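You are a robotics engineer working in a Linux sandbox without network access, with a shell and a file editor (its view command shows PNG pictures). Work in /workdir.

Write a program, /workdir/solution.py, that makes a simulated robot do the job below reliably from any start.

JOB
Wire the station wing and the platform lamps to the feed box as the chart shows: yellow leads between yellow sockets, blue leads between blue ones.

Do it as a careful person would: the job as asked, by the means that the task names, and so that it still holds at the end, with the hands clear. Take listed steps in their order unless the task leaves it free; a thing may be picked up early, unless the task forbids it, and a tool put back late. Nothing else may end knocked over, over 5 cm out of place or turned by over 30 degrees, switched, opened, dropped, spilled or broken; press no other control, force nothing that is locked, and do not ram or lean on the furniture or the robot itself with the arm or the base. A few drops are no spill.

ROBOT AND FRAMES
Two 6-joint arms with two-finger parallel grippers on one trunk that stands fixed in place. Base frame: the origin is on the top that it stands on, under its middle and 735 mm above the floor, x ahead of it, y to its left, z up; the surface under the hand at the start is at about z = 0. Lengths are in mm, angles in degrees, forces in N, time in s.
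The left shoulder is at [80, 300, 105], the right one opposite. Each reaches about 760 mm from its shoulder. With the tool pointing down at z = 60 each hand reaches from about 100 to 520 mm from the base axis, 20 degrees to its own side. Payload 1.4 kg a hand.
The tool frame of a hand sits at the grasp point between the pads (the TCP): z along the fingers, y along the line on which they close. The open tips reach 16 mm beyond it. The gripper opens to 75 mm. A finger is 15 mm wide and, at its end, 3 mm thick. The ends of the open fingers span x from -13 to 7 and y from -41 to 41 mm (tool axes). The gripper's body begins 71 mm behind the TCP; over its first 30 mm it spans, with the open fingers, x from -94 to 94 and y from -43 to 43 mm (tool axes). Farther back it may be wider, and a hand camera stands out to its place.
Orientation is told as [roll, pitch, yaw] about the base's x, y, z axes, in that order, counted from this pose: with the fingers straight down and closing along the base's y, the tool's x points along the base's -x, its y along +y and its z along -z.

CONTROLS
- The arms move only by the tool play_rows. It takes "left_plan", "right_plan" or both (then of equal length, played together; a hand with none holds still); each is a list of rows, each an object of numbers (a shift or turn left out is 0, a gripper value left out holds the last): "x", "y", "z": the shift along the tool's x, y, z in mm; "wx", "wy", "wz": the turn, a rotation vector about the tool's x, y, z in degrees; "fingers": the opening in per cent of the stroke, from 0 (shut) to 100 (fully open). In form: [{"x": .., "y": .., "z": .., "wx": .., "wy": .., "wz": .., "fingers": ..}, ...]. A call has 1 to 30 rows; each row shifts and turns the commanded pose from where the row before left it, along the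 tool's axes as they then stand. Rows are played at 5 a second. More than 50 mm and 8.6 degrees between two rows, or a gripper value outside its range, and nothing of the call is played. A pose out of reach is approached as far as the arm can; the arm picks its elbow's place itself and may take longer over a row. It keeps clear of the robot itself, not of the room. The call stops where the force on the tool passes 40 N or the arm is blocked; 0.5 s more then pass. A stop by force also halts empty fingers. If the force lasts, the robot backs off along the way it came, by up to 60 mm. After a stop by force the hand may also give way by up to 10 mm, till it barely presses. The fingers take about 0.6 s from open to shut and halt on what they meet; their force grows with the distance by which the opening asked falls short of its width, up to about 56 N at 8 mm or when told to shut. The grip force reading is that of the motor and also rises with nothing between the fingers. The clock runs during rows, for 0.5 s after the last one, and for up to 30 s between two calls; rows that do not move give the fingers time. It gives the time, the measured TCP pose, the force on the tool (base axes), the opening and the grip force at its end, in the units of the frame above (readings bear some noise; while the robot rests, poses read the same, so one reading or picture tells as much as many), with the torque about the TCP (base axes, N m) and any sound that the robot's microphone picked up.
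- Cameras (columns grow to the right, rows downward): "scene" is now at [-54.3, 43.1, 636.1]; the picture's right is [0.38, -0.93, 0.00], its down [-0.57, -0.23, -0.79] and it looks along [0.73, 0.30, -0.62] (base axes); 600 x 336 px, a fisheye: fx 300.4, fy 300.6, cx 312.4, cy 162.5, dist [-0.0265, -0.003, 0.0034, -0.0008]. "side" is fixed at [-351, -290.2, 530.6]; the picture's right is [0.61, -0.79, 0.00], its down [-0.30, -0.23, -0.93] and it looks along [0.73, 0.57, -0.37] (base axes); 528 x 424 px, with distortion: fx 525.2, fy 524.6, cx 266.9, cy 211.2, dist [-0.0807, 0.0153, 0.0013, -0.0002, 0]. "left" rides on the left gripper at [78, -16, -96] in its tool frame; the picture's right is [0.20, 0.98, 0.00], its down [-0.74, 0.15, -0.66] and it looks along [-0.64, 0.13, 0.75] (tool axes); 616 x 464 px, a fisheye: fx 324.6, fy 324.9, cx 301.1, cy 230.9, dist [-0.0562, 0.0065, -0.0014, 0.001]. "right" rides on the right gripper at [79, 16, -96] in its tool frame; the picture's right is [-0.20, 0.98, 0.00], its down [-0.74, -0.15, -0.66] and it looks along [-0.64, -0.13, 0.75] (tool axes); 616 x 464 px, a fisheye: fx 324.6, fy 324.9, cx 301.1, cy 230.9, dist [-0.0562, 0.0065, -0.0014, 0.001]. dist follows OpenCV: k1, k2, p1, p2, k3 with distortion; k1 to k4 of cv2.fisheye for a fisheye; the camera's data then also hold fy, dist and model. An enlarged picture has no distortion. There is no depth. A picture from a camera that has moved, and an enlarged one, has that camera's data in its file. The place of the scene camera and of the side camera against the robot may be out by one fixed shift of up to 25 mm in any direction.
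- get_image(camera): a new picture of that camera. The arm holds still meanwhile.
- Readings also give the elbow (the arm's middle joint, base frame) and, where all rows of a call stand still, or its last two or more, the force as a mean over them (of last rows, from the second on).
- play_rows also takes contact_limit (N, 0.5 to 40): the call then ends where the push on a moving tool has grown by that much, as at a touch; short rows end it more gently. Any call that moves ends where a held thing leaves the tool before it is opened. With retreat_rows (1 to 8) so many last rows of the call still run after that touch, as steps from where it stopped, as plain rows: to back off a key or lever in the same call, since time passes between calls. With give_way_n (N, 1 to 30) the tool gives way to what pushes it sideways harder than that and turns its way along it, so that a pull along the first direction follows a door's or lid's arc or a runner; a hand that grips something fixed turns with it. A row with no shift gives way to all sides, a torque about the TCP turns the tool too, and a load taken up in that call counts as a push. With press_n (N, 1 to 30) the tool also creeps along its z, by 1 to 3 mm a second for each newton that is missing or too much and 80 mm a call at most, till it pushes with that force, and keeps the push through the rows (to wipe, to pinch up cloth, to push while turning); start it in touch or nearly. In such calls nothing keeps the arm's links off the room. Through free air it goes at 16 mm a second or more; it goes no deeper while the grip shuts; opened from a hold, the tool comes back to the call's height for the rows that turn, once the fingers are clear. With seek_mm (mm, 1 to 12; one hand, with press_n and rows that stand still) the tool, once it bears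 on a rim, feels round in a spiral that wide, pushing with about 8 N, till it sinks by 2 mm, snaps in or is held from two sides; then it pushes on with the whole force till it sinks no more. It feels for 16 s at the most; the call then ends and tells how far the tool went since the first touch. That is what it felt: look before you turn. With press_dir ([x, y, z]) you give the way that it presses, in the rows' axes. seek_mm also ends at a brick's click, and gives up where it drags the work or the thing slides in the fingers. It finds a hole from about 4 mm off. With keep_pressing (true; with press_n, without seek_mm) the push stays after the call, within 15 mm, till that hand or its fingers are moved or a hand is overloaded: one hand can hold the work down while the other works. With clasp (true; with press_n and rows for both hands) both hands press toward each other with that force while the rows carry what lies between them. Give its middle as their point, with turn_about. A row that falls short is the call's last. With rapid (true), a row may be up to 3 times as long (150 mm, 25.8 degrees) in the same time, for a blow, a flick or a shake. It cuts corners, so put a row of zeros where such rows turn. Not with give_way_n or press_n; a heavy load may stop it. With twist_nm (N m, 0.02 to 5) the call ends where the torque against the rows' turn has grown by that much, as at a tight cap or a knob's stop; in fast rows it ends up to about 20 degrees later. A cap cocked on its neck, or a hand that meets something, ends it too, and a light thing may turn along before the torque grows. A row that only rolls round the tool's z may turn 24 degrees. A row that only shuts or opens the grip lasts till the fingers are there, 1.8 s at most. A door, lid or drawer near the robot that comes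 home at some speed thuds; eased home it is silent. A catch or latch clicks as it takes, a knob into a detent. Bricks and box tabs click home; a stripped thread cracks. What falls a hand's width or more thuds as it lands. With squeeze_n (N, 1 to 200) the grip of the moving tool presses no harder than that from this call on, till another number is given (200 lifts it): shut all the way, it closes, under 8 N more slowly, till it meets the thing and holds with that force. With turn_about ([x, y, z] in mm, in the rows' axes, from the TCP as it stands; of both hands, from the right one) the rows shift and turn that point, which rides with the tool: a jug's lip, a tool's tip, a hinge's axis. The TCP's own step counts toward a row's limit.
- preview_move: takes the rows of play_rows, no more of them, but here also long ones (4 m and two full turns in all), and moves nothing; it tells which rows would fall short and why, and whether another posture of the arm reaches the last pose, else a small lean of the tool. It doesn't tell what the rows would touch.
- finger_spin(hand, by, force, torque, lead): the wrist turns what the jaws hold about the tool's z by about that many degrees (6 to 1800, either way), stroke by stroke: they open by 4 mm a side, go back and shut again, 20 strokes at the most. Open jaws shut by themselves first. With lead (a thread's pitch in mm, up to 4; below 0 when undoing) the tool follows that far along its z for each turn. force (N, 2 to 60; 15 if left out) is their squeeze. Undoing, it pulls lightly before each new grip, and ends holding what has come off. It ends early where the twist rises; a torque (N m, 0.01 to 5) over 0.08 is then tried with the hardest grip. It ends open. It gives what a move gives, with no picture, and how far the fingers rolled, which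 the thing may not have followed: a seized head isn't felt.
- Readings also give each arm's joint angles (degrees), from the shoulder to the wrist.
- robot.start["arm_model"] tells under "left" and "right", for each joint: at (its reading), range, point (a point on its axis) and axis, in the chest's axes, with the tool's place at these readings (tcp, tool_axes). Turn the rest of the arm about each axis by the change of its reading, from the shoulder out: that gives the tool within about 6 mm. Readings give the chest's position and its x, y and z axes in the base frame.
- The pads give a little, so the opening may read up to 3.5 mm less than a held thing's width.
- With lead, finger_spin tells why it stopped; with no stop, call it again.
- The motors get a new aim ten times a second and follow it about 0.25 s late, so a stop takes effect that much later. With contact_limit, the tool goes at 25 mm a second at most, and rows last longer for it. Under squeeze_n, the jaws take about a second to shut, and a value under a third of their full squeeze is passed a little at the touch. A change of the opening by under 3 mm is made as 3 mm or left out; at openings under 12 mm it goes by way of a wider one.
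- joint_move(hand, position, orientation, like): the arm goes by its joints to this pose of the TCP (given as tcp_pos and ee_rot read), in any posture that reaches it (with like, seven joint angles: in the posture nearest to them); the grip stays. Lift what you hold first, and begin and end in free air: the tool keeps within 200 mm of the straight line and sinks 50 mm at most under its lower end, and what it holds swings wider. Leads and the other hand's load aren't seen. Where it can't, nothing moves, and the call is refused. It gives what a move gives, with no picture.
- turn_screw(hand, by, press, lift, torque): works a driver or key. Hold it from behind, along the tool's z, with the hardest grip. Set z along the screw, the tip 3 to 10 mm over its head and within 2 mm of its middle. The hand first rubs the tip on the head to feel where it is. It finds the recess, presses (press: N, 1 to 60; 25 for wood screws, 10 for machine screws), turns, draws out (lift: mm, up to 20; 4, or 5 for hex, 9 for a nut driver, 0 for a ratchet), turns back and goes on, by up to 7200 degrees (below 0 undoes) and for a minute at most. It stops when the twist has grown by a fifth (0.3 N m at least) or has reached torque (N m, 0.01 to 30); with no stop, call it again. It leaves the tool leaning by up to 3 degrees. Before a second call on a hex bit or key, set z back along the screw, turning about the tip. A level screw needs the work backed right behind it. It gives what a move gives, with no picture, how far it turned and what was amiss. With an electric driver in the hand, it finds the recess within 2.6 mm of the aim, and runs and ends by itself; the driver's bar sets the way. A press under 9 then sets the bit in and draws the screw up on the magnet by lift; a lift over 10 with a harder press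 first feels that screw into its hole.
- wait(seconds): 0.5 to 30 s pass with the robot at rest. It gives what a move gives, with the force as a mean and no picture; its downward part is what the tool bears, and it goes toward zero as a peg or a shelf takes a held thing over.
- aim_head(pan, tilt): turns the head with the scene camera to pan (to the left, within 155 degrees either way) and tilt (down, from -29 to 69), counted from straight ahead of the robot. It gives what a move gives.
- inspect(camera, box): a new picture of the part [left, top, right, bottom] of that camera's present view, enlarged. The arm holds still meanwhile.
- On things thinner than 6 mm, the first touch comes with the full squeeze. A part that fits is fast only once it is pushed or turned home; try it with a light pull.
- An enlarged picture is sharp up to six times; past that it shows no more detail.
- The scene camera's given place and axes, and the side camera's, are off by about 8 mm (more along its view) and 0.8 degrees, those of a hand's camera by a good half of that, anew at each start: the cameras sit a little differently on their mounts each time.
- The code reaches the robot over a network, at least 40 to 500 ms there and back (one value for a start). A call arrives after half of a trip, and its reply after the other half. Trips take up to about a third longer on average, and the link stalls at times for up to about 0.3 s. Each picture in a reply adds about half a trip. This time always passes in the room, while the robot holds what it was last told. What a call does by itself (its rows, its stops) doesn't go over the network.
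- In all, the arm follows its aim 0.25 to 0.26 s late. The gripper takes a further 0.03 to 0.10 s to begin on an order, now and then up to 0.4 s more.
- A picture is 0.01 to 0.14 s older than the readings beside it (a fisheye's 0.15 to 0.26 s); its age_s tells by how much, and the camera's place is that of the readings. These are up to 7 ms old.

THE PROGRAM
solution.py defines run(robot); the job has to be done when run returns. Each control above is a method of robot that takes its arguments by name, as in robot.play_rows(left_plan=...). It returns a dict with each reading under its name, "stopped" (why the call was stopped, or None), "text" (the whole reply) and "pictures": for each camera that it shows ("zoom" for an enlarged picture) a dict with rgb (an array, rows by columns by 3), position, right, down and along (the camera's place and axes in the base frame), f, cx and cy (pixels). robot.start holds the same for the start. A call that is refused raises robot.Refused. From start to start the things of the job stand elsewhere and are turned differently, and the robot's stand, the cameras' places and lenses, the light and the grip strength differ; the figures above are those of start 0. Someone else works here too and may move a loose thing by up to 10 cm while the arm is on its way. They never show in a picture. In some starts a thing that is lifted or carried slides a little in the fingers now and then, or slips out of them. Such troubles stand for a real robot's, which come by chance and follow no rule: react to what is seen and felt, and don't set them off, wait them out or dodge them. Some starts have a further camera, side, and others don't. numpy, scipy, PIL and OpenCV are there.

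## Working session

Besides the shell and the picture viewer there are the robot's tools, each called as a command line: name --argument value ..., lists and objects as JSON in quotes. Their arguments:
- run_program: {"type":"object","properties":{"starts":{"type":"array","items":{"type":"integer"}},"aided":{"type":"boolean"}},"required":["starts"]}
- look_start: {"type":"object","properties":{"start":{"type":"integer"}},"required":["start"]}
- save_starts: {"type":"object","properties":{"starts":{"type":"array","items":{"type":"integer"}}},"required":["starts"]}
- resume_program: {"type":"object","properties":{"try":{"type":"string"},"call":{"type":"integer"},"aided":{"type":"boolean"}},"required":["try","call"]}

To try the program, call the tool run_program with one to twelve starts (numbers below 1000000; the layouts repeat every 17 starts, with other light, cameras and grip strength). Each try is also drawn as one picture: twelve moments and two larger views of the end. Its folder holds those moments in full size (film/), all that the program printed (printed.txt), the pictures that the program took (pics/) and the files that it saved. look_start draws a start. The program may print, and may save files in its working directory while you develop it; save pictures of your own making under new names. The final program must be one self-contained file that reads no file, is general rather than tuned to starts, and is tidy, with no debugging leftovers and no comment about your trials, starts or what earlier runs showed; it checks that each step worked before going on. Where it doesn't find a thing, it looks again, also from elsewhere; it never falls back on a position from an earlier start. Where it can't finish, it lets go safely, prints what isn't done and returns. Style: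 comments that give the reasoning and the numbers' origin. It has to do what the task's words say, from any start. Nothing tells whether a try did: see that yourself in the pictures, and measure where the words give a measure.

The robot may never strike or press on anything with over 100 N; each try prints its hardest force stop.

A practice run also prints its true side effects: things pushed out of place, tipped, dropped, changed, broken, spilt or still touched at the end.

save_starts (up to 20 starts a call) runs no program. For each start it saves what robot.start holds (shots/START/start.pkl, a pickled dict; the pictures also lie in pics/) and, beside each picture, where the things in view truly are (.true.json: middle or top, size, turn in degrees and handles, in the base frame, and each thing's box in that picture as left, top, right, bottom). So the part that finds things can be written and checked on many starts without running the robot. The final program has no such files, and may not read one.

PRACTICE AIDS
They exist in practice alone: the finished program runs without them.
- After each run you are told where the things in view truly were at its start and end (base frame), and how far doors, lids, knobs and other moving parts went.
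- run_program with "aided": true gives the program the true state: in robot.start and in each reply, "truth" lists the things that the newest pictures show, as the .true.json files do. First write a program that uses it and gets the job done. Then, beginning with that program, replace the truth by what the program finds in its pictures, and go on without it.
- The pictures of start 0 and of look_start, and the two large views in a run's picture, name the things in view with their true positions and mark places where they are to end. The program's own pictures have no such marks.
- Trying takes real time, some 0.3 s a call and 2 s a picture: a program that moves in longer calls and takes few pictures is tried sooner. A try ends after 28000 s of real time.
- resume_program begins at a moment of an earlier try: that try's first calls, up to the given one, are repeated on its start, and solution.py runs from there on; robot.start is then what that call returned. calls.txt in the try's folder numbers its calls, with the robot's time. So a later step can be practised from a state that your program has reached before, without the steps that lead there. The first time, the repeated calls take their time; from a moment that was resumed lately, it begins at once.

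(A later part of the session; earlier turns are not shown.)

```bash
cd /workdir; for d in runs/016*; do sed -n '/^q /,$p' $d/log.txt | grep -v -E "#|held" | cut -c1-330; done
```

```text
q [  5.83 -13.48 144.55  -3.27  95.54   4.36] newton [ 0.    0.25  0.29  1.06 -0.06 -0.  ]
  socket tip [-0.2 -0.1 -4. ] lean [ 1.6 -0.1] 0.87 277 [-0.7, 0.8, 5.0]
  socket tip [-0.6 -0.  -4.4] lean [ 1.8 -0.2] 0.87 270 [3.3, 0.4, 6.7]
LEVEL 8 [-0.5 -0.2  0. ] lag [ 0.1  1.8  2.4  8.6 -0.6  0. ] [0.02, -0.09, 0.0] ["left joints allow a turn about the tool's z of: [130.0, -120.0]"]
  socket tip [-0.5 -0.1 -4.5] lean [ 1.7 -0.2] 0.87 270 [0.6, 1.4, 7.2]
LEVEL 8 [ 1.4 -0.6 -0. ] lag [ 0.1  1.9  1.9  6.7 -1.   0.1] [0.04, -0.09, 0.01] ["left joints allow a turn about the tool's z of: [130.0, -120.0]"]
  socket tip [-0.4 -0.1 -7.4] lean [ 1.8 -0.2] 0.87 272 [2.9, 1.3, 7.6]
LEVEL 12 [ 1.6 -0.5 -0. ] lag [ 0.1  2.2  3.1 10.2 -1.2  0.1] [0.0, -0.11, 0.01] ["left joints allow a turn about the tool's z of: [130.0, -120.0]"]
  socket tip [-0.4 -0.1 -8.4] lean [ 2.1 -0.2] 0.86 264 [-0.1, 1.2, 12.6]
LEVEL 15 [ 3.3 -0.4 -0. ] lag [ 0.1  3.   3.5 11.3 -1.1  0.1] [0.03, -0.13, 0.05] ["left joints allow a turn about the tool's z of: [130.0, -120.0]"]
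  socket tip [-0.3  0.  -9.1] lean [ 2.  -0.3] 0.86 265 [0.2, 1.3, 15.6]
LEVEL 18 [ 3.1 -0.4 -0. ] lag [ 0.1  3.9  4.3 14.6 -1.3  0.1] [-0.02, -0.14, -0.01] ["left joints allow a turn about the tool's z of: [130.0, -120.0]"]
  socket tip [-0.5 -0.  -9.5] lean [ 2.2 -0.3] 0.85 263 [-2.5, 0.4, 18.0]
LEVEL 20 [ 3.1 -0.3 -0. ] lag [ 0.1  4.7  4.7 16.5 -1.3  0.1] [-0.01, -0.24, 0.04] ["left joints allow a turn about the tool's z of: [130.0, -120.0]"]
  socket tip [ -0.7   0.1 -14.1] lean [ 1.5 -0.4] 0.79 245 [3.1, -0.5, 16.7]
LEVEL 22 [ 1.4 -0.8 -0. ] lag [ 0.2  4.6  5.7 20.7 -2.   0. ] [0.05, -0.4, 0.06] ["left joints allow a turn about the tool's z of: [130.0, -120.0]", 'heard: snap']
  socket tip [ -5.9  -0.5 -13.7] lean [9.6 0.4] 0.79 246 [-1.9, 0.3, 21.7]
LEVEL 24 [ 3.1 -1.8 -0. ] lag [ 0.5  5.7  6.  20.3 -3.   0.3] [0.04, -0.41, 0.06] ["left joints allow a turn about the tool's z of: [130.0, -120.0]"]
  socket tip [ -5.4  -0.4 -13.7] lean [9.1 0.3] 0.79 244 [-0.9, 2.4, 25.6]
LEVEL 26 [ 1.8 -2.3 -0. ] lag [ 0.5  6.2  6.8 23.6 -3.9  0.3] [-0.04, -0.49, 0.04] ["left joints allow a turn about the tool's z of: [130.0, -120.0]"]
STOPPED stopped in row 5 (left hand): the arm was blocked; the commanded pose is now the measured one 90.6 [ 0.5  7.7  7.7 27.9 -3.6  0.1] [-3.0, 1.4, 2.7]
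  socket tip [ -5.4  -0.4 -13.7] lean [9.  0.3] 0.79 245 [-3.0, 1.4, 2.7]
LEVEL 28 [ 1.1 -1.6 -0. ] lag [0. 0. 0. 0. 0. 0.] [0.0, -0.04, 0.03] ["left joints allow a turn about the tool's z of: [120.0, -120.0]", 'stops so far: 1', 'stopped in row 5 (left hand): the arm was blocked; the commanded pose is now the measured one']
STOPPED stopped in row 7 (left hand): the arm was blocked; the commanded pose is now the measured one 93.2 [ 0.5  7.4  8.6 30.5 -3.2  0.3] [1.4, 0.0, -0.5]
  socket tip [ -5.6  -0.3 -13.7] lean [9.3 0.3] 0.8 246 [1.4, 0.0, -0.5]
LEVEL 30 [-0.8 -1.4  0. ] lag [0. 0. 0. 0. 0. 0.] [0.04, -0.05, -0.05] ["left hand out of reach, approached as far as the arm can: row 6 (row 6: the arm would meet the robot's body; short by 7.0 mm and 2.0 degrees)", "left joints allow a turn about the tool's z of: [120.0, -120.0]", 'stops so far: 2', 'stopped in row 7 (left han
STOPPED stopped in row 10 (left hand): the arm was blocked; the commanded pose is now the measured one 96.5 [ 0.7  8.2  9.3 33.  -4.2  0.3] [-1.4, 1.6, 1.4]
  socket tip [ -5.5  -0.3 -13.7] lean [9.2 0.3] 0.78 243 [-1.4, 1.6, 1.4]
LEVEL 33 [ 0.  -2.1  0. ] lag [0. 0. 0. 0. 0. 0.] [0.06, 0.0, 0.02] ["left hand out of reach, approached as far as the arm can: row 9 (row 9: the arm would meet the robot's body; short by 27.0 mm and 6.0 degrees)", "left joints allow a turn about the tool's z of: [120.0, -120.0]", 'stops so far: 3', 'stopped in row 10 (left hand
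eased [-4.2, 1.4, 4.1] ["left joints allow a turn about the tool's z of: [120.0, -120.0]", 'stops so far: 3']
parked [ 1.51  1.63 -2.39  1.36  1.12 -0.11] [-1.91 -3.13  1.09  0.14 -2.42 -0.79]
joint_move [-0.25  0.85 -0.02  2.88  2.4  -1.86] ['stops so far: 3'] 107.1
lag 6 [0.63 0.54 0.71 1.76 1.19 0.73]
lag -6 [-0.05 -0.48 -1.29 -1.21 -0.69 -0.44]
lag 6 [0.58 0.46 0.74 1.58 1.08 0.96]
lag -6 [-0.57 -0.75 -0.23 -1.67 -1.18 -0.75]
far ['left hand out of reach, approached as far as the arm can: row 16 (row 16: joint 6 at its end (1 is at the shoulder); short by 1.0 mm and 8.0 degrees)', "left joints allow a turn about the tool's z of: [0.0, -240.0]", 'stops so far: 3'] None ['left hand out of reach, approached as far as the arm can', "left joints allow a t
q [ 39.51 -12.18 142.83  -8.86  84.03  -4.3 ] newton [0.   0.25 0.29 1.06 0.02 0.03]
  socket tip [-0.4  0.2 -2.4] lean [1.1 0.2] 0.73 303 [-0.4, -0.4, 3.4]
  socket tip [-0.3  0.1 -2.9] lean [0.8 0.2] 0.8 325 [4.1, -2.2, 4.2]
LEVEL 8 [-0.7 -0.7  0. ] lag [ 0.3  1.7  2.4  8.5 -0.6  0.6] [-0.09, -0.16, 0.03] ["left joints allow a turn about the tool's z of: [120.0, -130.0]"]
  socket tip [-0.2  0.1 -3.5] lean [0.8 0.2] 0.8 325 [1.6, -1.0, 5.3]
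LEVEL 8 [ 1.2 -2.5 -0. ] lag [ 0.2  1.8  1.7  5.7 -1.   0.6] [0.0, -0.06, 0.06] ["left joints allow a turn about the tool's z of: [120.0, -120.0]"]
  socket tip [-0.2  0.1 -7.2] lean [1.5 0.2] 0.75 308 [3.0, -0.4, 6.8]
LEVEL 12 [ 1.7 -3.6 -0. ] lag [ 0.3  2.1  2.6  8.5 -1.3  0.8] [-0.08, -0.08, 0.04] ["left joints allow a turn about the tool's z of: [120.0, -120.0]"]
  socket tip [-0.3  0.1 -8.3] lean [1.7 0.3] 0.73 300 [-0.4, 3.4, 12.2]
LEVEL 15 [ 3.  -4.3 -0. ] lag [ 0.5  3.2  3.1  9.8 -0.8  0.8] [0.04, -0.04, 0.01] ["left joints allow a turn about the tool's z of: [120.0, -130.0]"]
  socket tip [-0.2  0.2 -8.9] lean [1.6 0.2] 0.7 289 [-1.0, 1.4, 15.9]
LEVEL 18 [ 2.2 -2.8 -0. ] lag [ 0.1  3.8  4.1 14.4 -0.3  0.5] [-0.06, -0.1, 0.03] ["left joints allow a turn about the tool's z of: [120.0, -130.0]"]
  socket tip [-0.   0.2 -9.3] lean [1.5 0.3] 0.7 290 [0.5, 1.5, 18.2]
LEVEL 20 [ 1.  -2.4 -0. ] lag [ 0.3  4.8  4.8 17.7 -0.5  0.9] [-0.08, -0.17, 0.01] ["left joints allow a turn about the tool's z of: [120.0, -130.0]"]
  socket tip [-0.1  0.1 -9.6] lean [1.6 0.3] 0.7 290 [0.5, -0.7, 19.2]
LEVEL 22 [ 0.8 -2.  -0. ] lag [ 0.5  5.3  5.8 20.5 -0.5  1.1] [-0.12, -0.22, 0.02] ["left joints allow a turn about the tool's z of: [120.0, -130.0]"]
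  socket tip [-0.1  0.1 -9.9] lean [1.6 0.3] 0.69 285 [0.8, 0.8, 20.5]
LEVEL 24 [ 0.5 -2.9 -0. ] lag [ 0.3  5.9  6.2 22.2 -1.2  1.2] [-0.08, -0.24, 0.04] ["left joints allow a turn about the tool's z of: [120.0, -130.0]"]
STOPPED stopped in row 3 (left hand): the force on the tool passed its limit at 40 N (the readings are from after the stop); the commanded pose is now the measured one 103.4 [ 0.9  6.6  7.5 25.4 -1.8  2. ] [-1.3, 3.1, 3.6]
  socket tip [ -3.1  -0.3 -14. ] lean [2.6 0.6] 0.66 272 [-1.3, 3.1, 3.6]
LEVEL 26 [ 0.4 -2.9 -0. ] lag [0. 0. 0. 0. 0. 0.] [-0.01, -0.1, 0.01] ["left joints allow a turn about the tool's z of: [110.0, -120.0]", 'heard: snap', 'stops so far: 1, the hardest at 40 N', 'stopped in row 3 (left hand): the force on the tool passed its limit at 40 N (the readings are from after the stop); the commanded pose 
  socket tip [ -3.3  -0.3 -14. ] lean [2.8 0.7] 0.65 269 [5.4, -3.2, 19.8]
LEVEL 28 [-0.9 -1.5  0. ] lag [ 0.2  6.3  7.1 27.5 -0.7  1. ] [-0.2, -0.32, 0.04] ["left hand out of reach, approached as far as the arm can: row 6 (row 6: the arm would meet the robot's body; short by 27.0 mm and 5.0 degrees)", "left joints allow a turn about the tool's z of: [120.0, 0.0]", 'stops so far: 1, the hardest at 40 N
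  socket tip [ -3.4  -0.4 -14. ] lean [3.  0.7] 0.65 269 [2.9, 1.3, 26.1]
LEVEL 30 [ 1.7 -3.9 -0. ] lag [ 0.5  7.3  7.5 26.5 -1.1  1.5] [-0.16, -0.31, 0.03] ["left joints allow a turn about the tool's z of: [120.0, 0.0]", 'stops so far: 1, the hardest at 40 N']
  socket tip [ -3.1  -0.3 -14. ] lean [2.6 0.6] 0.65 269 [2.5, 1.2, 23.7]
LEVEL 33 [ 2.8 -3.6 -0. ] lag [ 0.3  8.1  8.3 28.6 -0.2  1.5] [-0.19, -0.35, 0.03] ["left hand out of reach, approached as far as the arm can: row 1 (row 1: the arm would meet the robot's body; short by 4.0 mm and 1.0 degrees)", "left joints allow a turn about the tool's z of: [120.0, 0.0]", 'stops so far: 1, the hardest at 40 N
eased [3.6, -0.3, -2.5] ["left joints allow a turn about the tool's z of: [110.0, -120.0]", 'stops so far: 1, the hardest at 40 N']
parked [-29.66  -5.53   5.01  -4.1  -28.31   0.64] [29.26  4.03 -6.31  5.6  29.51  0.26]
joint_move [-0.06  0.    0.57  0.69 -1.91 -1.12] ['stops so far: 1, the hardest at 40 N'] 122.5
lag 6 [0.03 0.52 1.11 1.16 0.59 0.57]
lag -6 [-0.31 -0.72 -0.26 -1.96 -0.93 -0.57]
lag 6 [0.31 0.97 0.54 1.35 0.94 0.62]
lag -6 [-0.47 -0.33 -1.18 -1.49 -1.08 -0.66]
far ['left hand out of reach, approached as far as the arm can: row 16 (row 16: joint 6 at its end (1 is at the shoulder); short by 2.0 mm and 8.0 degrees)', "left joints allow a turn about the tool's z of: [0.0, -240.0]", 'stops so far: 1, the hardest at 40 N'] None ['left hand out of reach, approached as far as the arm can', "
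```

```bash
cd /workdir && ls && wc -l src/*.py && cat build.py
```

```text
ba.pkl
brief.sh
build.py
cal0.pkl
cal7.pkl
core.py
dsheet.py
fit0.py
last.sh
layouts.pkl
obs.pkl
pics
runs
sheet.py
shots
solution.py
src
src_ctx2
start0
t1.py
t10.py
t11.py
t12.py
t13.py
t14.py
t15.py
t16.py
t17.py
t18.py
t19.py
t2.py
t3.py
t4.py
t5.py
t6.py
t7.py
t8.py
t9.py
v
views.pkl
   95 src/devlib.py
  135 src/p1_geometry.py
  196 src/p2_board.py
  194 src/p3_arm.py
  113 src/p4_plug.py
  158 src/p5_hand.py
   56 src/p6_survey.py
  337 src/p7_work.py
  137 src/p8_job.py
   82 src/track.py
   57 src/x1.py
   16 src/x2.py
   12 src/x3.py
   26 src/x4.py
   44 src/x5.py
   30 src/x6.py
    7 src/x7.py
   32 src/x8.py
    8 src/x_common.py
   22 src/x_help.py
 1757 total
import sys,glob
parts=sorted(glob.glob('/workdir/src/p[0-9]_*.py'))
src=''.join(open(p).read() for p in parts)
open('/workdir/core.py','w').write(src)
for extra in sys.argv[1:]: src+='\n\n'+open(extra).read()
open('/workdir/solution.py','w').write(src)
```

```bash
cd /workdir && cat src/p1_geometry.py src/p2_board.py
```

```text
from functools import lru_cache
from itertools import permutations, product

import cv2
import numpy as np
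from scipy.ndimage import gaussian_filter1d
from scipy.spatial import ConvexHull


class Trouble(Exception):
    """A step did not work; the hand lets go, and the job goes on from a new look."""


# ---------------------------------------------------------------- geometry
# Lengths are in mm and angles in degrees; a pose is a 4 x 4 matrix.

EX, EY, EZ = np.eye(3)
DOWN = np.diag([-1.0, 1.0, -1.0])  # the tool's axes at roll = pitch = yaw = 0


def unit(v):
    v = np.asarray(v, float)
    return v / np.maximum(np.linalg.norm(v, axis=-1, keepdims=True), 1e-12)


def turn(vector):
    """The rotation matrix of a rotation vector."""
    return cv2.Rodrigues(np.radians(np.asarray(vector, float)))[0]


def turn_of(matrix):
    """The rotation vector of a rotation matrix (of less than half a turn)."""
    m = matrix[:3, :3]
    sine = np.array([m[2, 1] - m[1, 2], m[0, 2] - m[2, 0], m[1, 0] - m[0, 1]]) / 2
    return unit(sine) * np.degrees(np.arctan2(np.linalg.norm(sine), (np.trace(m) - 1) / 2))


def pose(axes=np.eye(3), place=(0, 0, 0)):
    out = np.eye(4)
    out[:3, :3], out[:3, 3] = axes, place
    return out


def inverse(p):
    return pose(p[:3, :3].T, -p[:3, :3].T @ p[:3, 3])


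def apply(p, points):
    return np.asarray(points, float) @ p[:3, :3].T + p[:3, 3]


def shifted(p, by):
    return pose(p[:3, :3], p[:3, 3] + by)


def nudged(p, by):
    """The pose turned about its own origin by by[:3] and shifted by by[3:]."""
    return pose(turn(by[:3]) @ p[:3, :3], p[:3, 3] + by[3:])


def difference(a, b):
    """What nudges pose b onto pose a."""
    return np.r_[turn_of(a[:3, :3] @ b[:3, :3].T), a[:3, 3] - b[:3, 3]]


def heading_of(v):
    return np.degrees(np.arctan2(v[1], v[0]))


def towards(heading):
    return np.array([np.cos(np.radians(heading)), np.sin(np.radians(heading)), 0.0])


def wrapped(angle):
    return (angle + 180) % 360 - 180


def jacobian(function, x, step=1e-3):
    value = function(x)
    return value, np.stack([(function(x + d * step) - value) / step for d in np.eye(len(x))], -1)


class Picture:
    """A picture with its lens. `read` is the camera's pose as the robot reports it."""

    def __init__(self, data):
        self.rgb = data["rgb"].astype(np.float32)
        self.size = np.array(self.rgb.shape[1::-1])
        u, _, v = np.linalg.svd(np.array([data["right"], data["down"], data["along"]], float).T)
        self.read = pose(u @ v, data["position"])
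        self.focal = np.array([data["f"], data.get("fy", data["f"])])
        self.centre = np.array([data["cx"], data["cy"]])
        self.fisheye = data["dist"] if data.get("model") == "fisheye" else None

    def _stretch(self, angle):
        k, a2 = self.fisheye, angle * angle
        return 1 + a2 * (k[0] + a2 * (k[1] + a2 * (k[2] + a2 * k[3])))

    def pixels(self, camera, points):
        """Where the points appear if the camera has this pose."""
        p = (np.asarray(points, float) - camera[:3, 3]) @ camera[:3, :3]
        if self.fisheye is None:
            scale = 1 / np.maximum(p[..., 2], 1e-3)
        else:
            radius = np.hypot(p[..., 0], p[..., 1]) + 1e-9
            angle = np.arctan2(radius, p[..., 2])
            scale = angle * self._stretch(angle) / radius
        return p[..., :2] * scale[..., None] * self.focal + self.centre

    def rays(self, camera, pixels):
        p = (np.asarray(pixels, float) - self.centre) / self.focal
        if self.fisheye is None:
            local = unit(np.concatenate([p, np.ones_like(p[..., :1])], -1))
        else:
            angle = bent = np.linalg.norm(p, axis=-1, keepdims=True)
            for _ in range(8):
                angle = bent / self._stretch(angle)
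            local = np.concatenate([unit(p) * np.sin(angle), np.cos(angle)], -1)
        return local @ camera[:3, :3].T

    def shows(self, pixels, border=3):
        return ((pixels > border) & (pixels < self.size - 1 - border)).all(-1)

    def sample(self, pixels, image=None):
        """The colours at a two-dimensional array of pixel places."""
        grid = np.clip(pixels, -10, 10000).astype(np.float32)
        return cv2.remap(self.rgb if image is None else image, grid[..., 0], grid[..., 1],
                         cv2.INTER_LINEAR, borderMode=cv2.BORDER_REPLICATE)

    def box(self, camera, points, least=50):
        """The part of this picture around the points, as `inspect` wants it."""
        p = self.pixels(camera, points).reshape(-1, 2)
        half = np.minimum(np.maximum((p.max(0) - p.min(0)) / 2, least), self.size / 2)
        middle = np.clip((p.max(0) + p.min(0)) / 2, half, self.size - half)
        return [int(v) for v in np.r_[middle - half, middle + half]]


# ---------------------------------------------------------------- the board
# All work is planned in the board's frame: x to the board's back, y to its left, z up,
# the origin on the table under the middle of the feed box's socket strip.
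# The sizes were measured on enlarged pictures of the board.

PITCH, RING, TOP, DECK = 34.0, 8.15, 40.0, 8.05
FRONT, BACK, EDGE, END = -20.1, 26.1, -24.1, 309.0
STRIP, SMALL = 116.0, 38.05
PAIRS = {"STATION WING": 214.8, "LAMPS": 77.95, "TRACK": 0.0, "WING": -77.95, "PLATFORM": -214.8}
RED, GREEN, BLUE = np.eye(3)


def socket_place(pair, colour):
    """In each pair the yellow (+) socket is the left one."""
    return np.array([0, PAIRS[pair] + (PITCH if colour == "yellow" else -PITCH) / 2, TOP])


def socket_boxes():
    return [((FRONT, PAIRS[pair] - half, DECK), (BACK, PAIRS[pair] + half, TOP))
            for pair, half in (("STATION WING", SMALL), ("TRACK", STRIP), ("PLATFORM", SMALL))]


def solids():
    return np.array(socket_boxes() + [
        ((28, -59, 8), (101, 59, 50)),      # the feed box's case
        ((43, 182, 8), (123, 291, 110)),    # the station
        ((48, -299, 8), (105, -129, 19)),   # the platform
    ], float)


class Edges:
    """Points on a thing's edges, each with the edge's direction, the direction that leads
    out of the thing, and the mix of colour channels that rises on the way out.
    A crease has no way out (0, 0, 0): there the mix may rise or fall."""

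    def __init__(self, rows):
        self.points, self.along, self.out, self.mix = np.array(rows, float).reshape(-1, 4, 3).transpose(1, 0, 2)

    def part(self, keep):
        return Edges(np.stack([self.points, self.along, self.out, self.mix], 1)[keep])

    def in_picture(self, picture, camera):
        """The edge points' pixels and the outward normals there."""
        at = picture.pixels(camera, self.points)
        along = picture.pixels(camera, self.points + 0.05 * self.along) - at
        normal = unit(along[:, ::-1] * [-1, 1])
        out = picture.pixels(camera, self.points + 0.05 * self.out) - at
        return at, normal * np.where((out * normal).sum(1) < 0, -1, 1)[:, None]

    def find(self, picture, camera, reach):
        """Looks across each edge, up to `reach` pixels, for the step in colour that belongs to it.
        Gives the steps' pixels, the normals, which points are in view and which have a step."""
        at, normal = self.in_picture(picture, camera)
        steps = np.arange(-reach - 3, reach + 4)
        line = at[:, None] + normal[:, None] * steps[:, None]
        aside = (normal[:, ::-1] * [-1.5, 1.5])[:, None]
        colours = sum(picture.sample(line + k * aside) for k in (-1, 0, 1)) / 3
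        slope = gaussian_filter1d((colours * self.mix[:, None]).sum(-1), 1.0, axis=1, order=1)[:, 2:-2]
        slope = np.where(self.out.any(1)[:, None], slope, np.abs(slope))
        before, here, after = slope[:, :-2], slope[:, 1:-1], slope[:, 2:]
        steps = steps[3:-3]
        # The cameras' grain makes slopes of up to about 2 levels a pixel. Near steps are preferred.
        merit = np.where((here >= before) & (here > after) & (here > 2.5),
                         np.sqrt(np.abs(here)) / (1 + (steps / (0.6 * reach)) ** 2), 0)
        best = np.arange(len(at)), merit.argmax(1)
        bend = np.minimum(before[best] - 2 * here[best] + after[best], -1e-6)
        offset = steps[best[1]] + np.clip((before[best] - after[best]) / (2 * bend), -1, 1)
        in_view = picture.shows(at)
        return at + normal * offset[:, None], normal, in_view, in_view & (merit[best] > 0)


def edge_line(a, b, out, mix, count):
    a, b = np.array(a, float), np.array(b, float)
    return [(a + (b - a) * s, unit(b - a), out, mix) for s in np.linspace(0.08, 0.92, count)]


def board_edges(eye):
    """The edges of the white boxes, the socket rings and the board that can be seen from `eye`.
    White has more blue than anything around it, but a blue ring stands out in red."""
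    rows = edge_line((EDGE, -END, -0.8), (EDGE, END, -0.8), -EZ, BLUE, 60)  # with its shadow
    for (x0, y0, z0), (x1, y1, z1) in socket_boxes():
        count = int(8 + (y1 - y0) / 7)
        for x, z, out in ((x0, z1, -EX), (x1, z1, EX), (x0, z0, -EZ)):
            rows += edge_line((x, y0, z), (x, y1, z), out, -BLUE, count)
        for y, out in ((y0, -EY), (y1, EY)):
            rows += edge_line((x0, y, z1), (x1, y, z1), out, -BLUE, 8)
            if out[1] * (eye[1] - y) > 0:
                rows += edge_line((x0, y, z0), (x1, y, z0), -EZ, -BLUE, 6)
                rows += edge_line((x1, y, z0), (x1, y, z1), EX, -BLUE, 6)
            else:
                rows += edge_line((x0, y, z0), (x0, y, z1), out, -BLUE, 8)
    for pair in PAIRS:
        for colour, mix in (("yellow", BLUE), ("blue", RED)):
            rows += [(socket_place(pair, colour) + RING * towards(a), towards(a + 90), towards(a), mix)
                     for a in np.arange(0, 360, 22.5)]
    edges = Edges(rows)
    return edges.part(~hidden(edges.points, eye))


def hidden(points, eye):
    """Which points have one of the board's solids between them and the eye."""
    sight = eye - points + 1e-9
    blocks = solids()
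    a, b = (blocks[:, None, 0] + 0.4 - points) / sight, (blocks[:, None, 1] - 0.4 - points) / sight
    enter, leave = np.minimum(a, b).max(-1), np.maximum(a, b).min(-1)
    return ((leave > enter) & (leave > 0) & (enter < 1)).any(0)


def fit_edges(pictures, edges_from, camera_at, spread, reaches):
    """Finds the parameters x, near 0 within `spread`, at which a thing's edges lie on the pictures'.
    camera_at(x) is the camera's pose in the thing's frame; edges_from(eye) gives the edges.
    Gives x, the information that the pictures hold on x, and the share and number of edges that fit."""
    x, prior = np.zeros(len(spread)), np.diag(1 / np.square(spread, dtype=float))
    for reach in reaches:
        camera = camera_at(x)
        edges = edges_from(camera[:3, 3])
        matches, in_view = [], 0
        for picture in pictures:
            found, normal, seen, good = edges.find(picture, camera, reach)
            matches.append((picture, edges.points[good], found[good], normal[good]))
            in_view += seen.sum()

        def misses(x):
            camera = camera_at(x)
            return np.concatenate([((p.pixels(camera, points) - found) * normal).sum(1)
                                   for p, points, found, normal in matches])

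        scale = max(reach / 4, 0.5)
        for power in (1, 1, 2, 2):
            miss, slope = jacobian(misses, x)
            # Wrong matches lose their weight. Neighbours err alike, so four count as one.
            weight = (1 + (miss / scale) ** 2) ** -power / (4 * scale ** 2)
            information = slope.T @ (slope * weight[:, None])
            x = x - np.linalg.solve(information + prior, slope.T @ (weight * miss) + prior @ x)
    fitting = (np.abs(misses(x)) < 1.2).sum()
    return x, information, fitting / max(in_view, 1), fitting


def sweep_camera(picture, camera, span):
    """Turns the camera by up to `span` to where the board's edges lie best on the picture's."""
    edges = board_edges(camera[:3, 3])
    at, normal = edges.in_picture(picture, camera)
    near = picture.shows(at, -40)
    at, normal, mix = at[near], normal[near], edges.mix[near]
    soft = cv2.GaussianBlur(picture.rgb, (0, 0), 2)
    slopes = np.pad(np.stack([cv2.Sobel(soft, -1, 1, 0), cv2.Sobel(soft, -1, 0, 1)], 2) / 8,
                    ((1, 1), (1, 1), (0, 0), (0, 0)))
    weights = (normal[:, :, None] * mix[:, None]).astype(np.float32)
    rays = picture.rays(np.eye(4), at)
    best = (-1, camera)
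    for roll in np.arange(-4.5, 4.6, 1.5):
        for pan in np.arange(-span, span + 0.1, 0.6):
            turns = np.array([turn((tilt, pan, roll)) for tilt in np.arange(-span, span + 0.1, 0.6)])
            place = np.clip(np.round(picture.pixels(np.eye(4), rays @ turns)).astype(int) + 1, 0, picture.size + 1)
            score = np.clip((slopes[place[..., 1], place[..., 0]] * weights).sum((2, 3)), 0, 6).sum(1)
            if score.max() > best[0]:
                best = (score.max(), camera @ pose(turns[score.argmax()]))
    return best[1]


def track_board(pictures, camera, reaches=(12, 8, 5, 3, 3)):
    """The pose of a camera that is roughly at `camera`, from its pictures of the board."""
    x, information, share, count = fit_edges(pictures, board_edges, lambda x: nudged(camera, x),
                                             (3, 3, 3, 15, 15, 15), reaches)
    return nudged(camera, x), information, share, count


def hue_of(colours):
    """Green against blue: about 1 above the table's on yellow and 1.1 below it on blue,
    0.25 above on the wooden board and 0.35 below on white and grey, whatever the light."""
    return np.log((colours[..., 1] + 6) / (colours[..., 2] + 6))


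def board_guesses(picture):
    """Poses in the base frame at which the board's eight yellow and blue rings meet spots
    of those colours, best first."""
    cell, low = 2.0, np.array([0.0, -600.0])
    x, y = np.meshgrid(np.arange(low[0], 900, cell), np.arange(low[1], 1000, cell))
    hue = hue_of(picture.sample(picture.pixels(picture.read, np.stack([x, y, np.full(x.shape, TOP)], -1))))
    spot = cv2.GaussianBlur(hue, (0, 0), 1.5) - cv2.GaussianBlur(hue, (0, 0), 6)
    # The camera may be out by 25 mm in 600, which moves the outer rings by a ring's radius.
    spots = {colour: cv2.blur(cv2.dilate(np.clip(sign * spot, 0, 0.25), np.ones((5, 5))), (3, 3))
             for colour, sign in (("yellow", 1), ("blue", -1))}
    guesses = []
    for heading in np.arange(-120, 120, 1.0):
        score = sum(np.roll(spots[colour], -np.round(socket_place(pair, colour)[1] * towards(heading + 90)[1::-1] / cell)
                            .astype(int), (0, 1)) for pair in PAIRS if pair != "TRACK" for colour in spots)
        best = np.unravel_index(score.argmax(), score.shape)
        guesses.append((score[best], pose(turn(heading * EZ), (x[best], y[best], 0))))
    kept = []
    for _, guess in sorted(guesses, key=lambda g: -g[0]):
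        if all(np.abs(difference(guess, other)).max() > 12 for other in kept):
            kept.append(guess)
    return kept[:3]
```

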